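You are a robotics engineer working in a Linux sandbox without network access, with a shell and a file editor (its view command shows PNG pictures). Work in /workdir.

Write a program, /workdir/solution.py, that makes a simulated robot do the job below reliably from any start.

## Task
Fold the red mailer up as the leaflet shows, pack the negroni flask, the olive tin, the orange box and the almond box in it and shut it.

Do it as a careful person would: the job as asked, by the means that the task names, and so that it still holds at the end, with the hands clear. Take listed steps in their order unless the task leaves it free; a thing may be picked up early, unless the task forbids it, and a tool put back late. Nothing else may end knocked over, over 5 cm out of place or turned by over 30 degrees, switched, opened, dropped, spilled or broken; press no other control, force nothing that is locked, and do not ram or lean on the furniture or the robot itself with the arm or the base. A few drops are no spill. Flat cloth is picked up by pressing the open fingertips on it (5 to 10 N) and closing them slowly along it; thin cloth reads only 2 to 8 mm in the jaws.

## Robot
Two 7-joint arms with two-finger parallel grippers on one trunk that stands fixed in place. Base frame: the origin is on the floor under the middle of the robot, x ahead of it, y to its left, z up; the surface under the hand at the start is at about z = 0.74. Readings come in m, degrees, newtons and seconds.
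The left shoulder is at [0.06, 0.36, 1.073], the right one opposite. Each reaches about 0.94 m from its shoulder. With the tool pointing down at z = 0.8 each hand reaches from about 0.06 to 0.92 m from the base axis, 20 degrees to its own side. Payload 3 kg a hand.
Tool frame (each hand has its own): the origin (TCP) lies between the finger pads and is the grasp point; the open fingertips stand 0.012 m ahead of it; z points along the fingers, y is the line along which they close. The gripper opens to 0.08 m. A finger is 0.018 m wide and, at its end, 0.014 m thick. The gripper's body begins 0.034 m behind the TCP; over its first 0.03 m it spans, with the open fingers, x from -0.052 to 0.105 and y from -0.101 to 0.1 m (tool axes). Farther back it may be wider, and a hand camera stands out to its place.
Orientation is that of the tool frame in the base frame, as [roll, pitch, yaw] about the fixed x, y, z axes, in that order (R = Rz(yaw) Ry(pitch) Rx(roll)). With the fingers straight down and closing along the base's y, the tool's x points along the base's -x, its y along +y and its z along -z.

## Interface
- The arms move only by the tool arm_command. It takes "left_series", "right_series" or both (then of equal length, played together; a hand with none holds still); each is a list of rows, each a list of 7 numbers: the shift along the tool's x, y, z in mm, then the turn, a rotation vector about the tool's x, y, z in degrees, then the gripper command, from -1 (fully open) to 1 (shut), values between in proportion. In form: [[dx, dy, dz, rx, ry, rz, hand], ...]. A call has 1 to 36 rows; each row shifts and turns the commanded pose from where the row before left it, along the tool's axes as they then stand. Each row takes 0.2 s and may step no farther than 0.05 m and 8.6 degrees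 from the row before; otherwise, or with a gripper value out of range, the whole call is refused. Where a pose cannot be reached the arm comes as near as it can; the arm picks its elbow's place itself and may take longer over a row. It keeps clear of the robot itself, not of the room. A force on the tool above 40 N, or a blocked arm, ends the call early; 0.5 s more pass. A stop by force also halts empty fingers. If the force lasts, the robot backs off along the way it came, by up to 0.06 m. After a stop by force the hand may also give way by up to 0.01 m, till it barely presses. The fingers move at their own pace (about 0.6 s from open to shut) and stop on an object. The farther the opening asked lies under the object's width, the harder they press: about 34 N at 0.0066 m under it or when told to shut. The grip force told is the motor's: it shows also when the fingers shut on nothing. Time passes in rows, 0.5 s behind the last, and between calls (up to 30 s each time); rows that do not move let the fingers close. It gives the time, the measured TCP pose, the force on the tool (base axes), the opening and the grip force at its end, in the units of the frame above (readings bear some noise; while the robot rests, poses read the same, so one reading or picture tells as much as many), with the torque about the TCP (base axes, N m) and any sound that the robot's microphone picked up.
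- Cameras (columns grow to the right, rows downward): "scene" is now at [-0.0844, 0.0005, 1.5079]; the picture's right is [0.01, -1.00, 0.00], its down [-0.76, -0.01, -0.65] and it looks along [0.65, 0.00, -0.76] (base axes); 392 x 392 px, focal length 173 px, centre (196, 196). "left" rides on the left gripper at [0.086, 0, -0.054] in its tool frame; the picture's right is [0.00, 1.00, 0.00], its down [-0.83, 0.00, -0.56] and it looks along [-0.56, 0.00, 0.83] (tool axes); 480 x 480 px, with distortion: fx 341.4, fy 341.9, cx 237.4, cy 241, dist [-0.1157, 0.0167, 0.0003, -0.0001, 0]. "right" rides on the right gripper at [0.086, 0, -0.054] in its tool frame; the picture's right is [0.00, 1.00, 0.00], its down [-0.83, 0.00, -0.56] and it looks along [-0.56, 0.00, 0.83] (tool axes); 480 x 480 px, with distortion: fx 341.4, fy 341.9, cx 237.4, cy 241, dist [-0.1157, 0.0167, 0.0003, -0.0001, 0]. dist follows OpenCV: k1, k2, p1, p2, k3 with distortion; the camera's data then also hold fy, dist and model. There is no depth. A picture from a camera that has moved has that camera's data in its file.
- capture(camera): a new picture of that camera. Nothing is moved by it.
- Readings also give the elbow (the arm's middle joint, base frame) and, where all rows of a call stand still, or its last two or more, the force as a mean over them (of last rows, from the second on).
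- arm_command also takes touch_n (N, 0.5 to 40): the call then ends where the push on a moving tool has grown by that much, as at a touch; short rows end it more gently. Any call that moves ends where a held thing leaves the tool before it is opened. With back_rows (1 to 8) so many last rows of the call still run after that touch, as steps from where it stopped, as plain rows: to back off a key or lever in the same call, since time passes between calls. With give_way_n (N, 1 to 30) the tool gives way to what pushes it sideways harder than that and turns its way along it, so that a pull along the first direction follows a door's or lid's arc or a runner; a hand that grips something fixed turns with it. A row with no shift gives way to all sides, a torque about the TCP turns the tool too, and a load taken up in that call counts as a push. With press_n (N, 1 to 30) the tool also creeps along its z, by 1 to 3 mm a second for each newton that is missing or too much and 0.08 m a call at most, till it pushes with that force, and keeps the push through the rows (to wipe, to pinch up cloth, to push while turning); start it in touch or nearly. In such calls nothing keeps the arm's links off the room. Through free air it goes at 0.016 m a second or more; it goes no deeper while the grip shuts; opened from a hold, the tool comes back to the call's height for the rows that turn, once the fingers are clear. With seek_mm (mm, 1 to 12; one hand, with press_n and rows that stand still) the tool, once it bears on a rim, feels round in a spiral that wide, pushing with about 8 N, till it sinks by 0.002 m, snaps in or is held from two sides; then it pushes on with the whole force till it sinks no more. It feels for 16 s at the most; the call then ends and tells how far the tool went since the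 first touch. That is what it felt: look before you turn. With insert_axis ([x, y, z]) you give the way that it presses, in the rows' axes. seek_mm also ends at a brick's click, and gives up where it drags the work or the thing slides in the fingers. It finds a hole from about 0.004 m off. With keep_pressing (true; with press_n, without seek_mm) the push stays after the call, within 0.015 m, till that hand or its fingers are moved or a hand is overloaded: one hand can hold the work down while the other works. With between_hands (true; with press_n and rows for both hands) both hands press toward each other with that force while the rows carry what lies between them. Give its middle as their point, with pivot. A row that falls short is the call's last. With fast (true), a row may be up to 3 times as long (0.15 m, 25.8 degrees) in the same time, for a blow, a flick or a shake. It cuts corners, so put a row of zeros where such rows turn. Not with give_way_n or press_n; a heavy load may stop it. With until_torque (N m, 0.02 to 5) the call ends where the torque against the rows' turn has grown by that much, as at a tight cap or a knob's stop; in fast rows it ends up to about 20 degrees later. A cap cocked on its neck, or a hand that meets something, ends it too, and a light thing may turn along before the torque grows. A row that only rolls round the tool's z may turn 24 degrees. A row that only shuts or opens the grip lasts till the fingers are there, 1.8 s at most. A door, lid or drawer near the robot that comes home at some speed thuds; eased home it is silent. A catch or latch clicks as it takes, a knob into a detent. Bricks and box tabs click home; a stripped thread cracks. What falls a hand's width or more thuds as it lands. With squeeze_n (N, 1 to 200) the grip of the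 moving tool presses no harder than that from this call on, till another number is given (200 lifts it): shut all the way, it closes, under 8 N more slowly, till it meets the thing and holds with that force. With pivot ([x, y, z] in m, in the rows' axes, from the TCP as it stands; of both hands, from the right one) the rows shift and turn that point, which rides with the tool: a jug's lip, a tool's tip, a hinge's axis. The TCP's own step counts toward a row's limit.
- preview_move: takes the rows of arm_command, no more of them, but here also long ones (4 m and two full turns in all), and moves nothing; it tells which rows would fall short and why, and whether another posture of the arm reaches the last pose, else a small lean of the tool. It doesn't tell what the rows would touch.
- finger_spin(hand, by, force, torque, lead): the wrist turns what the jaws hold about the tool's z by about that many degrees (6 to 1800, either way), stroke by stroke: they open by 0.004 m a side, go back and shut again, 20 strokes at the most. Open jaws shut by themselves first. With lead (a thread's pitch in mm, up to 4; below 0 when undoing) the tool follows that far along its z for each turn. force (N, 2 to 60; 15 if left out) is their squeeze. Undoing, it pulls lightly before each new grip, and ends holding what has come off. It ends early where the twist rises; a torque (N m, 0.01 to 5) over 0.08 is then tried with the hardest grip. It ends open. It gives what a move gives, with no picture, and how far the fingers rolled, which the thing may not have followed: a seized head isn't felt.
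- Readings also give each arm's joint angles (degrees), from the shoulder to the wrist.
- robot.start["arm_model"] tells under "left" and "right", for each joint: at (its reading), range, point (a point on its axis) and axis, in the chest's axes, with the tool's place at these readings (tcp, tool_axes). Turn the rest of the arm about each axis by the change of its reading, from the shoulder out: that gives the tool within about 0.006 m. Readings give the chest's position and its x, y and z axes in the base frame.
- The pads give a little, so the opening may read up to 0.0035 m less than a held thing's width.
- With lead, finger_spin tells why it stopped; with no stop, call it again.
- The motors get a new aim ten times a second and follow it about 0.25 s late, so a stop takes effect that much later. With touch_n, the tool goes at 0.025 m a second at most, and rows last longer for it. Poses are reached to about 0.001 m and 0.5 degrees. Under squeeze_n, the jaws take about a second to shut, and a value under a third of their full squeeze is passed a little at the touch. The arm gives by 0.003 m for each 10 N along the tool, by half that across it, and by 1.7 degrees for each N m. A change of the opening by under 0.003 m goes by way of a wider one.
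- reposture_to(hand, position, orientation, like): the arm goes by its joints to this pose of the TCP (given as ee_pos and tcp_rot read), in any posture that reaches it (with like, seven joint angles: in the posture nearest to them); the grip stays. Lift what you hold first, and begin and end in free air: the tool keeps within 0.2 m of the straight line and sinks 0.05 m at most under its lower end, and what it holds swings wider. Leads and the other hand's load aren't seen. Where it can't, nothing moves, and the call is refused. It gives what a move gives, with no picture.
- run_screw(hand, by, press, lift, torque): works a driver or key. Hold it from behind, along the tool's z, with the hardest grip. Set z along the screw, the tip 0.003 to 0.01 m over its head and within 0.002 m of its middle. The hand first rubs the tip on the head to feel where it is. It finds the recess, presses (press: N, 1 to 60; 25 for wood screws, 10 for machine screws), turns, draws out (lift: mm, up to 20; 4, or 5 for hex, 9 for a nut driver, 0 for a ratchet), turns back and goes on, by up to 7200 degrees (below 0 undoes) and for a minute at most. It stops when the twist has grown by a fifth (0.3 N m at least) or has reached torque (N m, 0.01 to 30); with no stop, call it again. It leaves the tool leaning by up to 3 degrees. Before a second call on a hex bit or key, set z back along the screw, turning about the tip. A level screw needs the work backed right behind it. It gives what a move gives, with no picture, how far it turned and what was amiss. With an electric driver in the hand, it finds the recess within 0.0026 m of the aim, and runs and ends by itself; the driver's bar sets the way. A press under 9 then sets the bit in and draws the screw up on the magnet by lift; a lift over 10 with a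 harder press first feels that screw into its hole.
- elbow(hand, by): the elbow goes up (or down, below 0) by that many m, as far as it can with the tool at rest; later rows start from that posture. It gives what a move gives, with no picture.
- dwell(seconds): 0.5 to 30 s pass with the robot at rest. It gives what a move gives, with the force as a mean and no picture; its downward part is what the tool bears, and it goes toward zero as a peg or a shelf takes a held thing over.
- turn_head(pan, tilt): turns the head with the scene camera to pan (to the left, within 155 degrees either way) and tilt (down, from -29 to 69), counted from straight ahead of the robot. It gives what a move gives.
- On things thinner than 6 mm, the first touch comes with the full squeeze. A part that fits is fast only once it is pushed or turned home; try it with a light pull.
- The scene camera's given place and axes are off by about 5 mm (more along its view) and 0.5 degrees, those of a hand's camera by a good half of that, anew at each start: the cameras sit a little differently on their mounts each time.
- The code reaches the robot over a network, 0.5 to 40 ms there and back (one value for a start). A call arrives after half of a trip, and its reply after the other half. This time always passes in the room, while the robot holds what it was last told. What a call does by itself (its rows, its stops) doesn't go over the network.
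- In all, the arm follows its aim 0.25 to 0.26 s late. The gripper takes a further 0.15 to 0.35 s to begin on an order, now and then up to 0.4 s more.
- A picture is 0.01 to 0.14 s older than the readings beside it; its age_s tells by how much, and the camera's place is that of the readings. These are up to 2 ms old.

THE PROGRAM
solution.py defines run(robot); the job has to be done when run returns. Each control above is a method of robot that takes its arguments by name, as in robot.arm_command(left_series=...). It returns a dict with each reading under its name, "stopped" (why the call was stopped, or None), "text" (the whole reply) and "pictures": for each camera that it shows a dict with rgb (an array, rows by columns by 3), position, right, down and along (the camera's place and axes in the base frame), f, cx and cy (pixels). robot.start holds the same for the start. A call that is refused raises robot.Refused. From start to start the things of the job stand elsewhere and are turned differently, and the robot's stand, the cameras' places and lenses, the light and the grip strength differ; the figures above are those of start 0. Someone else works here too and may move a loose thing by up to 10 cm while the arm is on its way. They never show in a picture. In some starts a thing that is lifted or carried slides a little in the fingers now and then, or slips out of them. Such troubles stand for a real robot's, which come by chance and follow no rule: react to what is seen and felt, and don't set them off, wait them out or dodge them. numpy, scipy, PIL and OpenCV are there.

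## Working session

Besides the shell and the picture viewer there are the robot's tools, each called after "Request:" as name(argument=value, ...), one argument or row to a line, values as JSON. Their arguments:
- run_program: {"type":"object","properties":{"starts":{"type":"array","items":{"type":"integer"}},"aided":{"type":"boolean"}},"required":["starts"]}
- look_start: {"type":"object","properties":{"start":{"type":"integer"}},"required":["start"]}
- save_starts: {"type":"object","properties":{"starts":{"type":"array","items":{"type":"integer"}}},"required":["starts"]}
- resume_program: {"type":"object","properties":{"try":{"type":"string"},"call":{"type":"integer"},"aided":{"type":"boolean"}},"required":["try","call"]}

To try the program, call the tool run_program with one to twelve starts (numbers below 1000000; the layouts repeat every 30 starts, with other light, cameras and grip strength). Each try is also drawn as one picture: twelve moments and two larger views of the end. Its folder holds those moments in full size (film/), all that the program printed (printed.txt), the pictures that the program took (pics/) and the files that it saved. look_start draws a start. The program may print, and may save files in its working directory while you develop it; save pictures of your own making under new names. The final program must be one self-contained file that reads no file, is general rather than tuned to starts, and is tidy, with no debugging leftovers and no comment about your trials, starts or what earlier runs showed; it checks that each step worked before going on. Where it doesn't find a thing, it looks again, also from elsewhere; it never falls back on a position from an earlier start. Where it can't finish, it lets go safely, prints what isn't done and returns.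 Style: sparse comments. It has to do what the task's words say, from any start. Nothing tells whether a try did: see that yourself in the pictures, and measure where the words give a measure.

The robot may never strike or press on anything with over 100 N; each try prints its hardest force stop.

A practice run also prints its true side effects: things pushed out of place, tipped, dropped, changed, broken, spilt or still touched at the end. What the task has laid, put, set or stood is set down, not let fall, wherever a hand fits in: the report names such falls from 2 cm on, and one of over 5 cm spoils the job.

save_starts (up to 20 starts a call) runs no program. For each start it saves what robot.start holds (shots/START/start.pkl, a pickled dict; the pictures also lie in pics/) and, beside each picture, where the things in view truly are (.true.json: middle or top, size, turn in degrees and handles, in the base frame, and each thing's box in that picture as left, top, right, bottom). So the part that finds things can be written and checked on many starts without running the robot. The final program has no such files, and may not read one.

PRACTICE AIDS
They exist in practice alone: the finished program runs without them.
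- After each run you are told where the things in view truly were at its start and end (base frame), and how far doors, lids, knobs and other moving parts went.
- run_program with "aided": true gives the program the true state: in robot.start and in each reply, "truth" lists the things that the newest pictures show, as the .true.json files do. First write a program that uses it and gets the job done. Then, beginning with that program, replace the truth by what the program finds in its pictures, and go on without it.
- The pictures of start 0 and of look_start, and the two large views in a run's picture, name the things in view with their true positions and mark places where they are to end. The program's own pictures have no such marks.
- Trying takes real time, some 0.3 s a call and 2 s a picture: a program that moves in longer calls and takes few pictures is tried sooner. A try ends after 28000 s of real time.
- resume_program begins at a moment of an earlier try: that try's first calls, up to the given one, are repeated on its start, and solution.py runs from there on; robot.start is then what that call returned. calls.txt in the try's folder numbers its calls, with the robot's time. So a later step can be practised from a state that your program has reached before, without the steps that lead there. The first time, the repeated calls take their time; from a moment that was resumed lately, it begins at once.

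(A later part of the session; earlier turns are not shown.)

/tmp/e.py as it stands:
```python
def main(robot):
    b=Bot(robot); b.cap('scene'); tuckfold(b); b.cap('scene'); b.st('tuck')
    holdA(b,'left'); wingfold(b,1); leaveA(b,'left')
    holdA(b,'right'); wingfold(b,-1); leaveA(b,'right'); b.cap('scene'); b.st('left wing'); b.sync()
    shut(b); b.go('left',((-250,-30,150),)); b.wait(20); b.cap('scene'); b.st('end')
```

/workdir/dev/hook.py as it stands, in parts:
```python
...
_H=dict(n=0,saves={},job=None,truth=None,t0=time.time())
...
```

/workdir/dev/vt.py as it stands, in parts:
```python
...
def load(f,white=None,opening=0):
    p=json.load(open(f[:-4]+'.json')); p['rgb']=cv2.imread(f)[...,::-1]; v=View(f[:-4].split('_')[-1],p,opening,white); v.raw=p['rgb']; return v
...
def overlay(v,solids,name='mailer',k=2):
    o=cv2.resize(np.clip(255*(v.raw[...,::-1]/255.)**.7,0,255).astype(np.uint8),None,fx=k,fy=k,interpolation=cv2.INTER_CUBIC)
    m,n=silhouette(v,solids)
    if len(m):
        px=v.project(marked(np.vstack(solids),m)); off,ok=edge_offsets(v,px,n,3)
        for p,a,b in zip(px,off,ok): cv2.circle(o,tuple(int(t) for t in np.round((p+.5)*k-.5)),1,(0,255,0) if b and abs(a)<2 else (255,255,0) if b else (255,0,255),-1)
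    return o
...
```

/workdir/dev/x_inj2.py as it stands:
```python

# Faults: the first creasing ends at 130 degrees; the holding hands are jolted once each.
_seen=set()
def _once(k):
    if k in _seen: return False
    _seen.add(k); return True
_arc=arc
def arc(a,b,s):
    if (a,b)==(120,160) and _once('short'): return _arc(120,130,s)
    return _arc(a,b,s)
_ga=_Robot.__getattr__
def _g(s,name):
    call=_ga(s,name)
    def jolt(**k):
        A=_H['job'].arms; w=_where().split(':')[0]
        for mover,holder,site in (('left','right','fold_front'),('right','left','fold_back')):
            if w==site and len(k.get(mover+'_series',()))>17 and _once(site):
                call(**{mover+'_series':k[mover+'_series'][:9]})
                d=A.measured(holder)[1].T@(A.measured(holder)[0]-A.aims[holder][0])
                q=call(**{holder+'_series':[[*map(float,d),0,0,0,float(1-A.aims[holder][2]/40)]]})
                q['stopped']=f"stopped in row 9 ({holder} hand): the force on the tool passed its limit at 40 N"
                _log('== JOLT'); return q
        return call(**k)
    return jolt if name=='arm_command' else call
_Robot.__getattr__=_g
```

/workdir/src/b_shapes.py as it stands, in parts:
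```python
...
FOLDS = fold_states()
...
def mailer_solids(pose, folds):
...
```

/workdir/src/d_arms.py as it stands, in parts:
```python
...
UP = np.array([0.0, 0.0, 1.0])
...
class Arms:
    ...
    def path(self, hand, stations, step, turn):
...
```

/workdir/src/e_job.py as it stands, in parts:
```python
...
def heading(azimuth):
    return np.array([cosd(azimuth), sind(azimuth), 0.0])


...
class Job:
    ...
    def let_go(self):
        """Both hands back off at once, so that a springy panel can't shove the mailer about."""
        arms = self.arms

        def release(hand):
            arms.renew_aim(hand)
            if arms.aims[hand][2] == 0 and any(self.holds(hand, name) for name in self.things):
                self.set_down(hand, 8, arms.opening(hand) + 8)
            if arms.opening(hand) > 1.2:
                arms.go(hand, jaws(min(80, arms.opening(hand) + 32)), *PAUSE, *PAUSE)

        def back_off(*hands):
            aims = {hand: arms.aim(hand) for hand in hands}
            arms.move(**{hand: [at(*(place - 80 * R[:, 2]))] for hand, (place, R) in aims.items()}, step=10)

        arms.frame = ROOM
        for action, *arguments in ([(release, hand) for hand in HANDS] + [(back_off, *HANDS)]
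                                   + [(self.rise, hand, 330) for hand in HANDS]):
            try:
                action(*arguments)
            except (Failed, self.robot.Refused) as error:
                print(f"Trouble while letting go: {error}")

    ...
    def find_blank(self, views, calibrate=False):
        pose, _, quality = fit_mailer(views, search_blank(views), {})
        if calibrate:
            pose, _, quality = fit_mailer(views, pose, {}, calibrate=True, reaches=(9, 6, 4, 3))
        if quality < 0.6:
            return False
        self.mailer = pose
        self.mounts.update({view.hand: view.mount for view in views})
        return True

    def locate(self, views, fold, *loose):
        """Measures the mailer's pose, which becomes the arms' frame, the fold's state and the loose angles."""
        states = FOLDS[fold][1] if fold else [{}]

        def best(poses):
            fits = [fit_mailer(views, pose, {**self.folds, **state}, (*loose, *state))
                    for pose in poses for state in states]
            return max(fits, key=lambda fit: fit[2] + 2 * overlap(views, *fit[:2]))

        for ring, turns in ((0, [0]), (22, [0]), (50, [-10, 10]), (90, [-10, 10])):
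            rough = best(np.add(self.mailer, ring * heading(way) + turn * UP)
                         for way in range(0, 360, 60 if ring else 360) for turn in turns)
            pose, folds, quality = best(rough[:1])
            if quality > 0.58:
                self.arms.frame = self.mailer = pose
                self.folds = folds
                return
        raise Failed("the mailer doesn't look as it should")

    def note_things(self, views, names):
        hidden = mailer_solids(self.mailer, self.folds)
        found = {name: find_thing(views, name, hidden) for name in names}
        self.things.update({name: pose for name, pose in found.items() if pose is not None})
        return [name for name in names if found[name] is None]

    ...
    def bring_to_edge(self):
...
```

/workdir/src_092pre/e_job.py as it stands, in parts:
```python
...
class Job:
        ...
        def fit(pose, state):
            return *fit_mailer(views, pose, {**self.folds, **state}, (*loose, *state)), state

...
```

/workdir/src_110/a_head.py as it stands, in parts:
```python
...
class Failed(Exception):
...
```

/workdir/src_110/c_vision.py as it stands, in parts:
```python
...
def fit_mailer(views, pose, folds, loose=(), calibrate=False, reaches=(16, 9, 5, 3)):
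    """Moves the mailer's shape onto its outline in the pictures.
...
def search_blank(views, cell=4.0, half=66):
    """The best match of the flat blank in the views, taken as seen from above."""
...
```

```bash
cd /workdir; ls runs/120_start172/pics | grep png | tail -12; sed -n 1,305p src/c_vision.py
```

```text
144_right.png
145_scene.png
154_left.png
155_right.png
158_left.png
159_right.png
180_left.png
181_right.png
182_scene.png
187_scene.png
188_left.png
189_right.png
# ---------------------------------------------------------------- vision

# yellow and pink, as they look inside the mailer
TINTS_INSIDE = {"card": (0.45, 0.7), "negroni flask": (0.15, 0.12), "olive tin": (0.45, -0.42),
                "orange box": (1.55, -0.3), "almond box": (-0.55, 0.05)}


class View:
    """A hand camera's picture, with its colours taken relative to the table's."""

    def __init__(self, hand, picture, opening, white=None):
        self.hand = hand
        self.position = np.array(picture["position"]) * 1000 - [0, 0, TABLE_Z]
        self.axes = np.array([picture[k] for k in ("right", "down", "along")])
        self.focal = np.array([picture["f"], picture.get("fy", picture["f"])])
        self.middle = np.array([picture["cx"], picture["cy"]])
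        self.dist = np.array(picture.get("dist", np.zeros(5)), float)
        self.mount = np.zeros(6)
        rgb = cv2.GaussianBlur(np.asarray(picture["rgb"], np.float32), (0, 0), 0.9)
        self.white = table_colour(rgb) if white is None else white
        self.rgb = rgb / self.white
        self.light = np.log(self.rgb.mean(2) + 6)
        r, g, b = np.log(self.rgb + 5).transpose(2, 0, 1)
        warm, cool = r - g, b - g
        red = np.clip(0.6 * warm + np.minimum(cool + 0.1, 0), 0, 0.45)
        # Closing bridges the card's tan cut edges.
        self.red = cv2.morphologyEx(red, cv2.MORPH_CLOSE, cv2.getStructuringElement(cv2.MORPH_ELLIPSE, (7, 7)))
        self.yellow, self.pink = 0.5 * warm - 0.85 * cool, 0.85 * warm + 0.5 * cool
        rows, columns = np.mgrid[:rgb.shape[0], :rgb.shape[1]]
        below = rows - self.middle[1] - 0.25 * self.focal[1]
        beside = np.abs(columns - self.middle[0]) - 58 - 1.7 * opening
        self.clear = np.float32((below < 0) | (beside > 0.68 * below))

    def camera(self, mount=None):
        mount = self.mount if mount is None else mount
        return self.position + mount[:3] @ self.axes, turning(mount[3:]) @ self.axes

    def project(self, points, mount=None):
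        position, axes = self.camera(mount)
        p = (points - position) @ axes.T
        q = np.clip(p[..., :2] / np.maximum(p[..., 2:], 1), -1.6, 1.6)
        k1, k2, p1, p2, k3 = self.dist
        r2 = (q * q).sum(-1, keepdims=True)
        skew = r2 * [p2, p1] + 2 * q * (q @ [p2, p1])[..., None]
        return (q * (1 + r2 * (k1 + r2 * (k2 + r2 * k3))) + skew) * self.focal + self.middle

    def on_plane(self, pixels, z):
        q = ((pixels - self.middle) / self.focal).reshape(-1, 1, 2)
        q = cv2.undistortPoints(q, np.eye(3), self.dist)[:, 0]
        position, axes = self.camera()
        rays = np.c_[q, np.ones(len(q))] @ axes
        return position + rays * (z - position[2]) / np.minimum(rays[:, 2:], -1e-3)

    def coloured(self, name):
        """About 1 at the rim of that thing. Shade tints the table yellow, glare the orange box pink."""
        yellow, pink = self.yellow, self.pink
        return {"negroni flask": np.maximum(pink / 0.25, yellow / 0.42),
                "olive tin": np.minimum(-pink / 0.17, 2 - np.abs(yellow - 0.1) / 0.5),
                "orange box": np.minimum(np.maximum(yellow / 0.42, pink / 0.13), 2 - pink / 0.6),
                "almond box": -yellow / 0.3}[name]

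    def name_by_colour(self, points):
        yellow, pink = (sample(image, self.project(points)) for image in (self.yellow, self.pink))
        if np.percentile(pink, 95) > 0.19:
            return "negroni flask"
        if np.median(yellow) < -0.2:
            return "almond box"
        return "orange box" if np.median(pink + 0.55 * yellow) > 0 else "olive tin"


def table_colour(rgb):
    pixels = rgb[::4, ::4].reshape(-1, 3)
    pixels = pixels[(pixels[:, 1] > np.percentile(pixels[:, 1], 60)) & (pixels.max(1) < 250)]
    return np.median(pixels / pixels[:, 1:2], 0).astype(np.float32)


def sample(image, pixels):
    flat = np.float32(pixels).reshape(-1, pixels.shape[-2], 2)
    values = cv2.remap(np.float32(image), flat, None, cv2.INTER_LINEAR)
    return values.reshape(pixels.shape[:-1])


def ground(xs, ys, z=0.0):
    return np.stack(np.broadcast_arrays(xs[:, None], ys[None], z), -1)


def silhouette(view, solids):
    """Points round the solids' outline as (corner, corner, share), with outward normals."""
    cover = np.zeros(view.light.shape, np.uint8)
    marks, normals, first = [], [], 0
    for solid in solids:
        corners = view.project(solid)
        hull = cv2.convexHull(np.float32(corners), returnPoints=False)[:, 0]
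        cv2.fillPoly(cover, [np.int32(corners[hull] * 16)], 1, shift=4)
        for i, j in zip(hull, np.roll(hull, -1)):
            along = corners[j] - corners[i]
            n = int(np.linalg.norm(along) / 6)
            marks += [(first + i, first + j, (k + 0.5) / n) for k in range(n)]
            normals += [np.array([along[1], -along[0]]) / np.linalg.norm(along) for _ in range(n)]
        first += len(solid)
    marks, normals = np.reshape(marks, (-1, 3)), np.reshape(normals, (-1, 2))
    if not len(marks):
        return marks, normals
    pixels = view.project(marked(np.vstack(solids), marks))
    around = pixels[:, None] + normals[:, None] * np.array([-6, 3.5, 7])[:, None]
    keep = (sample(cover, around)[:, 1:].max(1) < 0.5) & (sample(view.clear, around).min(1) > 0.9)
    return marks[keep], normals[keep]


def marked(corners, marks):
    share = marks[:, 2:]
    return corners[marks[:, 0].astype(int)] * (1 - share) + corners[marks[:, 1].astype(int)] * share


def edge_offsets(view, pixels, normals, reach):
    """How far along each normal the red ends, and whether it does at all."""
    steps = np.arange(-reach - 3, reach + 3.1, 0.5)
    line = pixels[:, None] + normals[:, None] * steps[:, None]
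    profile = sample(view.red, line)
    drop = profile[:, :-12] - profile[:, 12:]
    fine = np.maximum(profile[:, 4:-8] - profile[:, 8:-4], 0)
    offsets = steps[6:-6]
    usable = (drop > 0.15) & (profile[:, 12:] < 0.2) & (sample(view.clear, line)[:, 12:] > 0.9)
    score = fine * usable * (1 - 0.5 * np.abs(offsets) / reach)
    weight = fine ** 2 * (np.abs(offsets - offsets[score.argmax(1)][:, None]) < 1.6)
    return weight @ offsets / (weight.sum(1) + 1e-9), score.max(1) > 0.03


def fit_mailer(views, pose, folds, loose=(), calibrate=False, reaches=(16, 9, 5, 3)):
    """Moves the mailer's shape onto its outline in the pictures.

    Returns the pose, the folds with the loose ones measured, and the share of the outline
    that the pictures bear out. With calibrate, the views also learn their cameras' mounts.
    """
    prior = np.array([*pose, *(folds.get(name, 0) for name in loose)], float)
    spread = np.array([30, 30, 10] + [8] * len(loose))
    n = len(prior)
    if calibrate:
        prior = np.r_[prior, np.zeros(12)]
        spread = np.r_[spread, np.tile([3, 3, 5, 0.3, 0.3, 0.3], 2)]

    def angles(values):
        return {**folds, **dict(zip(loose, values[3:n]))}

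    def mount(view, values):
        return values[n:].reshape(2, 6)[HANDS.index(view.hand)] if calibrate else view.mount

    def misses(values):
        corners = np.vstack(mailer_solids(values[:3], angles(values)))
        return np.concatenate([[]] + [
            ((view.project(marked(corners, marks), mount(view, values)) - seen) * normals).sum(1)
            for view, marks, normals, seen in edges])

    def cost(values, scale):
        miss = misses(values)
        softened = np.sign(miss) * scale * np.sqrt(np.log1p((miss / scale) ** 2))
        return np.r_[softened, 1.5 * (values - prior) / spread]

    values = prior.copy()
    for reach in reaches:
        edges, expected = [], 0
        solids = mailer_solids(values[:3], angles(values))
        for view in views:
            marks, normals = silhouette(view, solids)
            if len(marks):
                pixels = view.project(marked(np.vstack(solids), marks))
                offsets, found = edge_offsets(view, pixels, normals, reach)
                seen = pixels + normals * offsets[:, None]
                edges.append((view, marks[found], normals[found], seen[found]))
                expected += len(marks)
        values = least_squares(cost, values, args=(reach / 3,), x_scale=spread, max_nfev=8).x
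        for view in views:
            view.mount = mount(view, values)
    return values[:3], angles(values), (np.abs(misses(values)) < 2).sum() / max(expected, 40)


def overlap(views, pose, folds):
    """How well the mailer's shape covers the red in the pictures, from 0 to 1."""
    both = either = 0
    for view in views:
        cover, red = np.zeros(view.light.shape, np.uint8), view.red > 0.24
        for solid in mailer_solids(pose, folds):
            cv2.fillPoly(cover, [cv2.convexHull(np.int32(view.project(solid) * 16))], 1, shift=4)
        both += (view.clear * (cover & red)).sum()
        either += (view.clear * (cover | red)).sum()
    return both / max(either, 1)


def search_blank(views, cell=4.0, half=66):
    """The best match of the flat blank in the views, taken as seen from above."""
    xs, ys = np.arange(50, 1150, cell), np.arange(-800, 800, cell)
    votes = counts = 0
    for view in views:
        pixels = view.project(ground(xs, ys, CARD))
        seen = sample(view.clear, pixels)
        votes = votes + seen * (2 * sample(view.red > 0.24, pixels) - 1)
        counts = counts + seen
    red = np.float32(votes / np.maximum(counts, 1))
    best = (-np.inf, ROOM)
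    for yaw in range(-180, 180, 4):
        stencil = np.zeros((2 * half + 1, 2 * half + 1), np.float32)
        for *_, outline in PANELS.values():
            corners = (np.array(outline) - MIDDLE[:2]) @ rz(yaw)[:2, :2].T / cell + half
            cv2.fillPoly(stencil, [np.int32(corners[:, ::-1] * 16)], 1, shift=4)
        stencil = 1.5 * stencil - 0.5 * cv2.dilate(stencil, np.ones((7, 7)))
        _, score, _, (j, i) = cv2.minMaxLoc(cv2.matchTemplate(red, stencil, cv2.TM_CCORR))
        if score > best[0]:
            best = score, (*to_room((xs[i + half], ys[j + half], yaw), -MIDDLE)[:2], yaw)
    return best[1]


def find_table(views):
    """The pose of the table's front edge at y = 0, and the table's span along that edge."""
    xs, ys = np.arange(200, 620, 1.0), np.arange(-480, 481, 6.0)
    points = []
    for view in views:
        pixels = view.project(ground(xs, ys))
        light = sample(view.light, pixels)
        usable = (sample(view.clear, pixels) > 0.99) & (sample(view.red > 0.24, pixels) < 0.01)
        rise = (light[6:] - light[:-6]) * (usable[6:] & usable[:-6])
        rise = cv2.blur(rise, (1, 5))
        points += [(xs[i + 3], y) for y, i, top in zip(ys, rise.argmax(0), rise.max(0)) if top > 0.15]
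    if len(points) < 30:
        return None
    x, y = np.array(points).T
    lines = [(near, slope) for slope in np.arange(-0.3, 0.3, 0.004) for near in (x - slope * y)[::4]]
    near, slope = max(lines, key=lambda line: (np.abs(x - line[0] - line[1] * y) < 4).sum())
    on = np.abs(x - near - slope * y) < 5
    if on.sum() < 30:
        return None
    slope, near = np.polyfit(y[on], x[on], 1)
    edge = (near, 0.0, -np.degrees(np.arctan(slope)))
    span = []
    for sign in (-1, 1):
        across = sign * np.arange(380, 760, 3.0)
        drops, counts = 0, 0
        for view in views:
            pixels = view.project(to_room(edge, ground(np.arange(20, 420, 5.0), across)))
            light, seen = sample(view.light, pixels), sample(view.clear, pixels) > 0.99
            seen = seen[:, 4:] & seen[:, :-4]
            drops = drops + (seen & (light[:, :-4] - light[:, 4:] > 0.15)).sum(0)
            counts = counts + seen.sum(0)
        ends = (counts < 20) | (drops > 0.6 * counts)
        span.append(across[2 + (ends.argmax() if ends.any() else len(ends) - 1)])
    return edge, span


def blobs(view, name, hidden):
    """Outlines of patches of the thing's colour, each with the share of its rim that is blurred."""
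    colour = np.float32(view.coloured(name))
    contrast = [cv2.morphologyEx(np.float32(image), cv2.MORPH_GRADIENT, np.ones((5, 5)))
                for image in (colour / 0.45, view.light / 0.3)]
    shown = view.clear.copy()
    for solid in hidden:
        hull = cv2.convexHull(np.int32(view.project(solid)))
        cv2.fillPoly(shown, [hull], 0)
        cv2.polylines(shown, [hull], True, 0, 5)
    inside = cv2.erode(view.clear, np.ones((5, 5)), borderValue=0)
    for level in (0.45, 0.7, 1, 1.35, 1.7):
        mask = cv2.morphologyEx(np.uint8(colour * shown > level), cv2.MORPH_CLOSE, np.ones((5, 5)))
        for contour in cv2.findContours(mask, cv2.RETR_EXTERNAL, cv2.CHAIN_APPROX_NONE)[0]:
            rim = np.float32(contour[:, 0])
            if cv2.contourArea(cv2.convexHull(rim)) > 250 and sample(inside, rim).mean() > 0.93:
                yield rim, mask, (sample(np.maximum(*contrast), rim) < 1).mean()


def find_thing(views, name, hidden):
    """The pose of the thing where it lies flat outside the hidden solids, or None."""
    corners = thing_corners(name)
    length, width, height = THINGS[name]
    level = height / 2
    label = prism(rectangle(-20, 4, -8, 8), height, height)
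    top = ground(np.arange(-26, 27, 4), np.arange(-16, 17, 4), height)
    ways = np.array([(cosd(a), sind(a)) for a in range(0, 360, 10)]).T
    best = (3.2, None)
    for view in views:
        for rim, mask, blurred in blobs(view, name, hidden):
            seen = view.on_plane(rim, level)[:, :2]
            middle, sides, yaw = cv2.minAreaRect(np.float32(seen))
            if not (-25 < max(sides) - length < 30 and -10 < min(sides) - width < 30):
                continue
            extents = (seen @ ways).max(0)

            def misses(values):
                outline = view.on_plane(view.project(to_room(values, corners)), level)
                return np.r_[(outline[:, :2] @ ways).max(0) + values[3] - extents, 2 * values[3]]

            for turn in range(0, 360 if name == "negroni flask" else 180, 90):
                result = least_squares(misses, [*middle, yaw + turn, 0], diff_step=1e-4, max_nfev=12)
                miss = np.sqrt(np.mean(result.fun ** 2)) + 6 * blurred
                if name == "negroni flask":
                    miss += 2 * (sample(mask, view.project(to_room(result.x, label))).mean() > 0.8)
                if miss < best[0] and view.name_by_colour(to_room(result.x, top)) == name:
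                    best = miss, result.x[:3]
    return best[1]


def seen_packed(view, mailer, name):
    """Whether enough of the thing's colour shows on the floor of the open mailer."""
    pixels = view.project(to_room(mailer, ground(np.arange(-84, 85, 2), np.arange(-46, 53, 2), 30)))
    tints = np.stack([sample(view.yellow, pixels), sample(view.pink, pixels)], -1)
    nearest = np.linalg.norm(tints[..., None, :] - list(TINTS_INSIDE.values()), axis=-1).argmin(-1)
    return 4 * (nearest == list(TINTS_INSIDE).index(name)).sum() > 600
```

```bash
cd /workdir; python3 -c "
import cv2,numpy as np
d='runs/120_start172/pics/'
ims=[cv2.imread(d+n) for n in ('143_left.png','144_right.png','180_left.png','181_right.png')]
cv2.imwrite('dev/v.png',np.hstack(ims))"
```

```text
(no output)
```

View /workdir/dev/v.png

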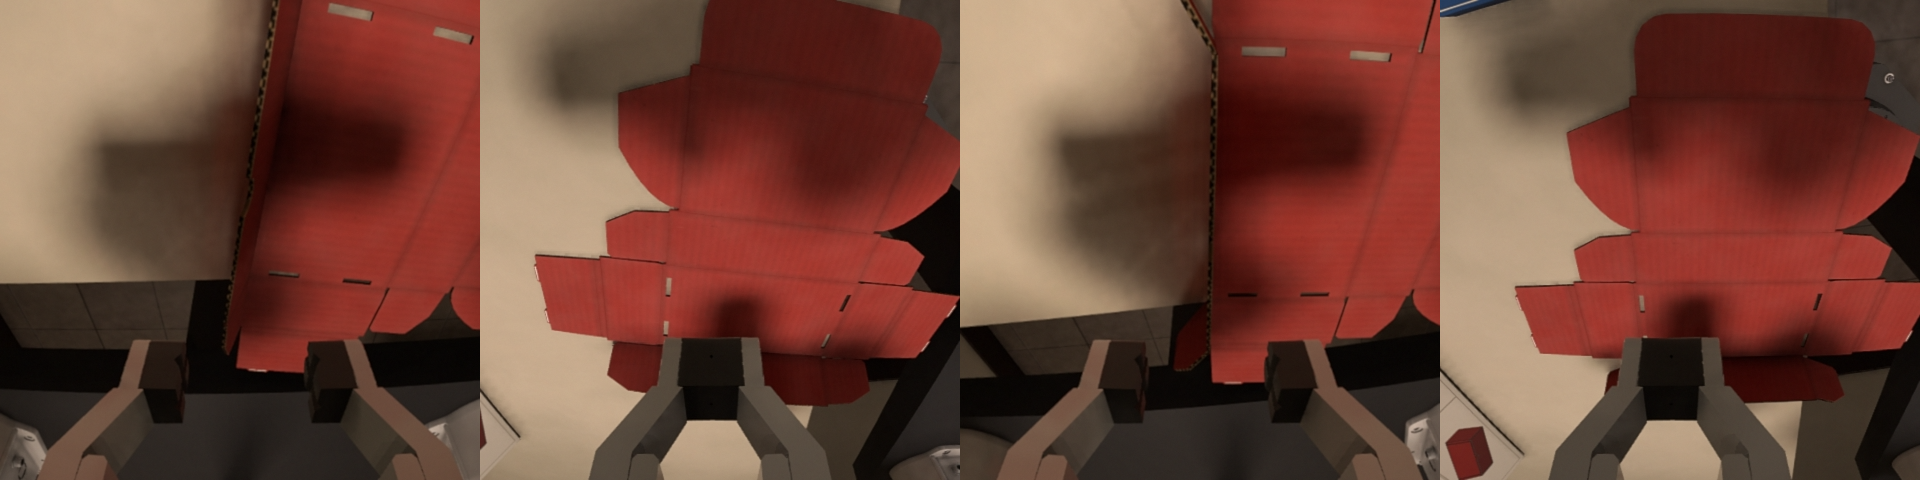

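```bash
cd /workdir; cat dev/e.py | head -50; cat dev/moved.py | head -40
```

```text
def main(robot):
    b=Bot(robot); b.frame(0,0,0); b.q=True
    def look(x,y,z,az,ln):
        b.move(left=[((x,y,z),tool(az,ln,az+180),1)],right=[((x,-y,z),tool(-az,ln,180-az),1)],step=48); b.st('look'); b.cap('left'); b.cap('right')
    look(510,300,365,180,16)
    look(540,240,300,140,10)
    look(600,220,260,90,5)
    look(640,200,190,45,0)
import glob,re,sys,numpy as np
for d in sorted(glob.glob('/workdir/runs/'+(sys.argv[1] if len(sys.argv)>1 else '0[78]')+'*')):
    last={}; held=set()
    try: L=open(d+'/trace.txt').read().split('\n')
    except: continue
    for l in L:
        for k in re.findall(r' (neg|oli|ora|alm)\[',l): held.add(k)
        m=re.search(r'FIND (\d+) (\w+) \w+ .*true \[(-?\d+)\. (-?\d+)\.',l)
        if m:
            k=m[2][:3]; p=np.array([int(m[3]),int(m[4])])
            if k in last and k not in held and np.linalg.norm(p-last[k])>6: print(d[14:],m[1],k,last[k],p)
            last[k]=p; held.discard(k)
```

```bash
cd /workdir; grep -l "events.pkl" dev/*.py; cat dev/vt.py; cat dev/t10.py | head -40
```

```text
dev/hook.py
dev/last_inj.py
dev/mkset.py
import sys,json,glob,time,numpy as np,cv2
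src=''.join(open(f'/workdir/src/{f}.py').read() for f in ('a_head','b_shapes','c_vision','d_arms','e_job')); exec(compile(src,'src','exec'))
np.set_printoptions(suppress=True,precision=1,linewidth=200)
PIV={'back wall':(0,88.4),'lid':(0,175),'tuck flap':(0,258.5),'front wall':(0,-88)}
for _n,_s in (('left',-1),('right',1)):
    for _k,_v in {'outer wall':(128.3,0),'wall top':(160.8,0),'inner wall':(192.6,0),'back ear':(121,87.3),'front ear':(121,-87.3),'lid wing':(108,177.5)}.items(): PIV[_n+' '+_k]=(_s*_v[0],_v[1])
def truth(n):
    T={}
    for f in glob.glob(f'/workdir/shots/{n%30}/pics/*.true.json'):
        for t in json.load(open(f))['things']: T[t['name'].replace('red mailer ','')]=t
    A=[(0,0)]+[PIV[n] for n in T if n in PIV]; W=[T['red mailer']['centre'][:2]]+[T[n]['centre'][:2] for n in T if n in PIV]
    A=np.array(A,float); W=np.array(W)*1000; a=A-A.mean(0); w=W-W.mean(0)
    yaw=np.degrees(np.arctan2((a[:,0]*w[:,1]-a[:,1]*w[:,0]).sum(),(a*w).sum())); o=W.mean(0)-rz(yaw)[:2,:2]@A.mean(0)
    return T,np.array([*o,yaw])
def load(f,white=None,opening=0):
    p=json.load(open(f[:-4]+'.json')); p['rgb']=cv2.imread(f)[...,::-1]; v=View(f[:-4].split('_')[-1],p,opening,white); v.raw=p['rgb']; return v
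def loadall(fs):
    W={}; V=[]
    for f in fs:
        v=load(f,W.get(f[-8:])); W[f[-8:]]=v.white; V.append(v)
    return V
def overlay(v,solids,name='mailer',k=2):
    o=cv2.resize(np.clip(255*(v.raw[...,::-1]/255.)**.7,0,255).astype(np.uint8),None,fx=k,fy=k,interpolation=cv2.INTER_CUBIC)
    m,n=silhouette(v,solids)
    if len(m):
        px=v.project(marked(np.vstack(solids),m)); off,ok=edge_offsets(v,px,n,3)
        for p,a,b in zip(px,off,ok): cv2.circle(o,tuple(int(t) for t in np.round((p+.5)*k-.5)),1,(0,255,0) if b and abs(a)<2 else (255,255,0) if b else (255,0,255),-1)
    return o
if __name__=='__main__':
    exec(src[src.index('def find_thing'):].replace('return best[1]','return best').replace('best = (2.8, None)','best = (9, None)'))
    for d in sorted(glob.glob('/workdir/runs/067_*')):
        n=int(d.split('start')[1]); T,tp=truth(n); V=loadall(sorted(glob.glob(d+'/pics/*.png'))[3:]); t=time.time()
        p,_,q=fit_mailer(V,tp,{},calibrate=True); S=mailer_solids(p,{}); s=f'{n} '
        for name in THINGS:
            c=np.array([*np.array(T[name]['centre'][:2])*1000,T[name]['yaw']]); s+=f'| {name[:3]} '
            for v in V:
                m,f=find_thing([v],name,S)
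                if f is None: continue
                e=to_local(c,[*f[:2],0])[:2]
                s+=f'BAD{m:.1f} ' if np.linalg.norm(e)>20 else f"{m:.1f}({e[0]:.0f},{e[1]:.0f},{wrap(f[2]-c[2],90):.0f}) "
        print(s)
import pickle,glob,re,numpy as np
from scipy.spatial.transform import Rotation as Ro
np.set_printoptions(suppress=True,linewidth=200)
M=pickle.load(open(sorted(glob.glob('shots/*/start.pkl'))[0],'rb'))['arm_model']
def pts(h,q):
    m=M[h]; J=[dict(at=a,point=p,axis=x) for a,p,x in zip(m['at'],m['point'],m['axis'])]
    P=[np.array(j['point'],float) for j in J]+[np.array(m['tcp'],float)]; A=[np.array(j['axis'],float) for j in J]
    for i,j in enumerate(J):
        R=Ro.from_rotvec(A[i]*np.radians(q[i]-j['at'])).as_matrix()
        for k in range(i+1,8):
            P[k]=P[i]+R@(P[k]-P[i])
            if k<7: A[k]=R@A[k]
    return (np.array(P)+[0,0,1.0732-.74])*1000
def show(n,l,r,extra=''):
    a,b=pts('left',l),pts('right',r)
    print(n,np.array(l).astype(int)[[2,4,5]],np.array(r).astype(int)[[2,4,5]],'wristL',a[5].round().astype(int),'wristR',b[5].round().astype(int),'d %.0f'%np.linalg.norm(a[5]-b[5]),'j7 d %.0f'%np.linalg.norm(a[6]-b[6]),'tcp',(a[7]-b[7]).round().astype(int),extra)
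if __name__=='__main__':
    show('115',[11.6,42.8,54.4,128.6,97.5,-21,-137.1],[19,24.4,12.6,142.6,96.1,24.1,-156.1],'MEET')
    for d in sorted(glob.glob('runs/10[0-9]*'))+['runs/116_start241']:
        try: T=open(d+'/trace.txt').read().splitlines(); Jt={l.split()[0]:l for l in open(d+'/joints.txt')}
        except OSError: continue
        L=[l for l in T if re.match(r'\d+ (fold_front|- L)',l) and (re.search(r'fw=1[3-5]\d',l) or 'reach' in l)]
        if not L: continue
        l=L[0]; q=[[int(v) for v in g.split()] for g in re.findall(r'\[(.*?)\]',Jt[l.split()[0]])]
        show(d[5:8]+d[-4:],*q,'MEET' if 'reach' in l else '')
```

```bash
cd /workdir; cat dev/mkset.py | head -30; cat > dev/t11.py <<'E'
import sys; sys.path.insert(0,'dev')
from vt import *
import pickle
def events(d):
    out=[]
    with open(d+'/events.pkl','rb') as f:
        while True:
            try: out.append(pickle.load(f))
            except EOFError: return out
def views_of(d,e):
    P=[(f,json.load(open(f[:-4]+'.json'))['position']) for f in sorted(glob.glob(d+'/pics/*.png')) if 'scene' not in f]
    V=[]
    for hand,key,op,white,mount in e['views']:
        f=min((p for p in P if hand in p[0]),key=lambda p:np.linalg.norm(np.array(p[1])-key))[0]
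        v=load(f,white,op); v.mount=mount; v.f=f; V.append(v)
    return V
if __name__=='__main__':
    d='runs/120_start172'
    e=[e for e in events(d) if e['kind']=='loc' and e['n']==151][0]
    V=views_of(d,e); print([v.f for v in V],[v.mount for v in V],e['pose'],e['folds'])
    for st in FOLDS['front'][1]:
        r=fit_mailer(V,e['pose'],{**e['folds'],**st},tuple(st)); print(r)
    r=fit_mailer(V,r[0],{**e['folds'],**st},tuple(st)); print(r)
    cv2.imwrite('dev/v.png',np.hstack([overlay(v,mailer_solids(*r[:2])) for v in V]))
E
python3 dev/t11.py; grep "FIT" runs/120_start172/trace.txt; grep -h "LOC [0-9]* front" runs/0[89]*/trace.txt runs/1*/trace.txt | grep -o "[0-9]*\] n" | sort | uniq -c | paste -s
```

```text
# collects (picture, white, mount, opening, hidden, true poses) from all recorded runs
exec(open('/workdir/dev/vt.py').read().split("if __name__")[0])
import pickle,os
def events(d):
    with open(d+'/events.pkl','rb') as f:
        while True:
            try: yield pickle.load(f)
            except EOFError: return
def pics(d):
    return {tuple(np.round(json.load(open(f))['position'],6)):f[:-5]+'.png' for f in sorted(glob.glob(d+'/pics/*.json')) if 'true' not in f and 'scene' not in f}
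if __name__=='__main__':
    out={}
    for d in sorted(glob.glob('/workdir/runs/067_*')):
        n=int(d.split('start')[1]); T,tp=truth(n); fs=sorted(glob.glob(d+'/pics/*.png'))[3:]; V=loadall(fs)
        for f,v in zip(fs,V): out[f]=dict(white=v.white,mount=np.zeros(6),opening=0,hidden=mailer_solids(tp,{}),true={k:np.array([*np.array(T[k]['centre'][:2])*1000,T[k]['yaw']]) for k in THINGS if k in T})
    for d in sorted(glob.glob('/workdir/runs/0[789]*')+glob.glob('/workdir/runs/1*')):
        if not os.path.exists(d+'/events.pkl'): continue
        P=pics(d)
        for e in events(d):
            if e['kind']!='find' or not e['truth']: continue
            for hand,key,opening,white,mount in e['views']:
                f=P.get(tuple(np.round(key,6)))
                if f and f not in out: out[f]=dict(white=white,mount=mount,opening=opening,hidden=e['a'][0],true={k:np.array([*np.array(t['centre'][:2])*1000,t['yaw']]) for k,t in e['truth'].items() if k in THINGS and t['centre'][2]<0.7515 and t['tilt']<3})
    pickle.dump(out,open('/workdir/dev/set.pkl','wb')); print(len(out))
['runs/120_start172/pics/180_left.png', 'runs/120_start172/pics/181_right.png'] [array([-2.7,  1.1,  2.3,  0.1,  0. ,  0. ]), array([ 1.4,  0.7,  4. ,  0.3, -0.1, -0.1])] [ 420.9 -109.7 -189.6] {'front': np.float64(76.83053940572094), 'left front ear': np.float64(-3.8141513911314253), 'right front ear': np.float64(-2.0254866534046725)}
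(array([ 422.2, -112.5, -189.1]), {'front': np.float64(3.399511427712855), 'left front ear': np.float64(0.0), 'right front ear': np.float64(-0.9958361490377259)}, np.float64(0.6059479553903345))
(array([ 422.2, -112.5, -189.1]), {'front': np.float64(40.07118943112659), 'left front ear': np.float64(-2.1221667561500184e-16), 'right front ear': np.float64(-0.5380231662763134)}, np.float64(0.6125461254612546))
(array([ 422.1, -112.7, -189.1]), {'front': np.float64(88.49260601370885), 'left front ear': np.float64(-26.598138325227623), 'right front ear': np.float64(-32.181612874051375)}, np.float64(0.5740740740740741))
(array([ 422.1, -112.7, -189.1]), {'front': np.float64(88.60120131063616), 'left front ear': np.float64(-26.521744058997985), 'right front ear': np.float64(-32.18438120980444)}, np.float64(0.5740740740740741))
 FIT 9 q=0.57 err[1.9 -1.6]-0.6 
 FIT 9 q=0.97 err[-0.3 -0.1]-0.2 [-1.1 0.5 1. 0.2 0.4 -0.1 2.4 -0.5 3.9 0.5 -0. -0.4]
 FIT 70 q=0.94 err[-0. 0.3]-0.1 
 FIT 70 q=0.98 err[-0.2 0.1]-0.4 [-2.7 1.1 2.3 0.1 0. 0. 1.4 0.7 4. 0.3 -0.1 -0.1]
 FIT 78 q=0.85 err[-0.7 -0.3]-0.7 
      1 22] n	      1 57] n	      2 65] n	      2 67] n	      1 68] n	      1 72] n	      2 73] n	      1 74] n	      2 75] n	      1 76] n	      1 77] n	      2 78] n	      3 79] n	      3 80] n	      5 81] n	      2 82] n	      2 83] n	      5 84] n	      5 85] n	      5 86] n	      2 87] n	      1 88] n	      3 89] n	      2 90] n	      2 91] n	      5 92] n	      3 93] n	      5 94] n	      1 95] n	      1 97] n	      1 98] n
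```

View /workdir/dev/v.png

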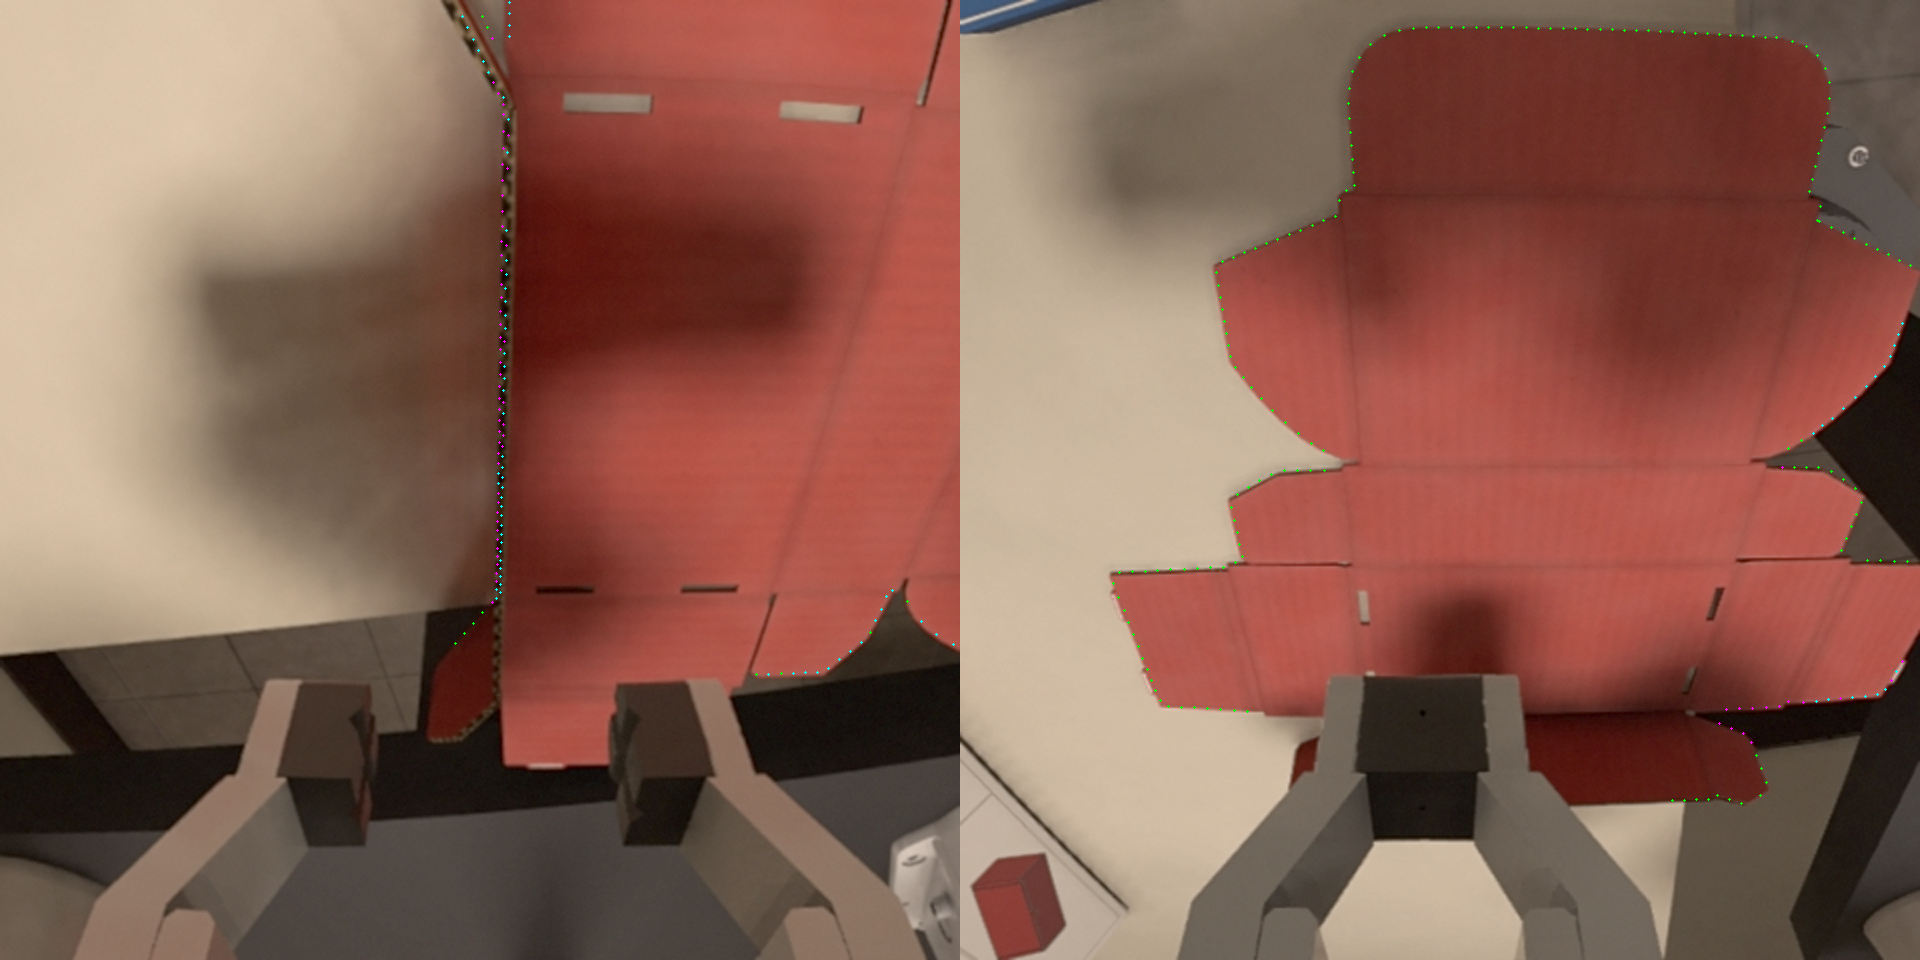

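```bash
cd /workdir; python3 - <<'E'
p='src/e_job.py'; s=open(p).read()
old=s[s.index("        for ring, turns in ((0, [0])"):s.index("    def note_things")]
new='''        found = []
        for ring, turns in ((0, [0]), (22, [0]), (50, [-10, 10]), (90, [-10, 10])):
            rough = best(np.add(self.mailer, ring * heading(way) + turn * UP)
                         for way in range(0, 360, 60 if ring else 360) for turn in turns)
            found.append(best(rough[:1]))
            pose, folds, quality = max(found, key=lambda fit: fit[2])
            if quality > 0.58:
                break
        if quality < 0.5:
            raise Failed("the mailer doesn't look as it should")
        self.arms.frame = self.mailer = pose
        self.folds = folds

'''
s=s.replace(old,new)
open(p,'w').write(s)
E
for r in 110_start232 114_start245 114_start241; do cat runs/$r/printed.txt; grep -n -i "stop" runs/$r/calls.txt | head -3 | cut -c1-300; done; head -3 runs/114_start241/calls.txt | cut -c1-300; cat dev/x_jolt.py
```

```text
Trouble: stopped in row 7 (right hand): the force on the tool passed its limit at 40 N (the readings are from after the stop); the commanded pose is now the measured one
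The mailer is folded, packed and shut.
Trouble: stopped in row 7 (right hand): the force on the tool passed its limit at 40 N (the readings are from after the stop); the commanded pose is now the measured one
The mailer is folded, packed and shut.
Trouble: stopped in row 9 (right hand): the force on the tool passed its limit at 40 N (the readings are from after the stop); the commanded pose is now the measured one
Trouble while letting go: the left hand fell short of its aim
Trouble: the left hand fell short of its aim
Trouble while letting go: the left hand fell short of its aim
Trouble: the finger has missed the back wall
Trouble: the finger has missed the back wall
Trouble: the finger has missed the back wall
Not done: fold the back wall; fold the right side; fold the left side; pack the four things; fold the lid's tuck flap; fold the lid's right wing; fold the lid's left wing; shut the lid.
1 1.9 s arm_command
2 1.9 s capture
3 1.9 s capture

def run(robot):
    """Resumed right after a real stop: that reply is handed to the move that met it."""
    real = robot
    robot = _Robot(robot); job = _H['job'] = Job(robot); arms = job.arms
    m = _T()['red mailer']
    arms.frame = job.mailer = np.array([m['centre'][0]*1000, m['centre'][1]*1000, m['yaw']])
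    p, R = arms.measured("right")
    arms.aims = {"left": (*arms.measured("left"), 0), "right": (p - 5.2*UP, R, 80)}
    x = 85
    def push(angle, radius=50):
        crease = np.interp(angle, [15, 70], [x, 70]), -59
        return behind_flap(crease, 270, angle, radius, np.interp(angle, [60, 120], [18, 22]))
    class Once:
        def arm_command(s, **k):
            arms.robot = robot
            return real.start
    arms.robot = Once()
    _log('start', arms.place('left').round(), arms.force('left'), arms.force('right'), real.start['stopped'])
    arms.go("left", *[push(a, np.interp(a, [-18, 40], [56, 50])) for a in arc(-18, 120, 7)][1:])
    arms.go("left", *map(push, arc(120, 160, 4)))
    arms.wait(2)
    arms.go("left", *map(push, arc(160, 70, 9)))
    job.ease_off("right")
```

```bash
cd /workdir; python3 - <<'E'
p='src/e_job.py'; s=open(p).read()
s=s.replace('''        arms = self.arms
        if self.folds.get("front", 0) < 10:
            self.bring_to_edge()''','''        arms, flat = self.arms, self.folds.get("front", 0) < 30
        if flat:
            self.bring_to_edge()''')
s=s.replace("np.interp(angle, [15, 70], [x, 70]), -59","np.interp(angle, [15, 70 if flat else 28], [x, 70]), -59")
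s=s.replace("fit_mailer(views, search_blank(views), {})","fit_mailer(views, search_blank(views), self.folds)")
s=s.replace("fit_mailer(views, pose, {}, calibrate=True","fit_mailer(views, pose, self.folds, calibrate=True")
open(p,'w').write(s)
E
sed -e "s/,('right','left','fold_back'))/,)/" dev/x_inj2.py > dev/x_inj3.py
cat >> dev/x_inj3.py <<'E'
E
sed -i "s/k\[mover+'_series'\]\[:9\]/k[mover+'_series'][:9 if _H['job'].edge[2]>EDGE else 13]/" dev/x_inj3.py
python3 - <<'E'
import pickle
for s in (172,167,241):
    print(s,pickle.load(open(f'/workdir/runs/120_start{s}/state.pkl','rb'))[2]['job']['edge'])
print(pickle.load(open(f'/workdir/runs/090_start15/state.pkl','rb'))[2]['job']['edge'])
E
```

```text
172 (np.float64(326.6007404661679), 0.0, np.float64(-0.19099771717570316))
167 (np.float64(479.2958371508117), 0.0, np.float64(-0.08489812798786371))
241 (np.float64(326.8370687349068), 0.0, np.float64(0.2959539273083252))
(np.float64(326.662176979955), 0.0, np.float64(-0.21984852699992247))
```

```bash
cd /workdir; sed -i "s/edge\[2\]>EDGE/edge[2]<0.1/; s/and _once('short')/and False/" dev/x_inj3.py; cat dev/x_inj3.py | tail -16; EXP=dev/x_inj3.py SCENE=0 dev/b 3
```

```text
    return _arc(a,b,s)
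_ga=_Robot.__getattr__
def _g(s,name):
    call=_ga(s,name)
    def jolt(**k):
        A=_H['job'].arms; w=_where().split(':')[0]
        for mover,holder,site in (('left','right','fold_front'),):
            if w==site and len(k.get(mover+'_series',()))>17 and _once(site):
                call(**{mover+'_series':k[mover+'_series'][:9 if _H['job'].edge[2]<0.1 else 13]})
                d=A.measured(holder)[1].T@(A.measured(holder)[0]-A.aims[holder][0])
                q=call(**{holder+'_series':[[*map(float,d),0,0,0,float(1-A.aims[holder][2]/40)]]})
                q['stopped']=f"stopped in row 9 ({holder} hand): the force on the tool passed its limit at 40 N"
                _log('== JOLT'); return q
        return call(**k)
    return jolt if name=='arm_command' else call
_Robot.__getattr__=_g
```

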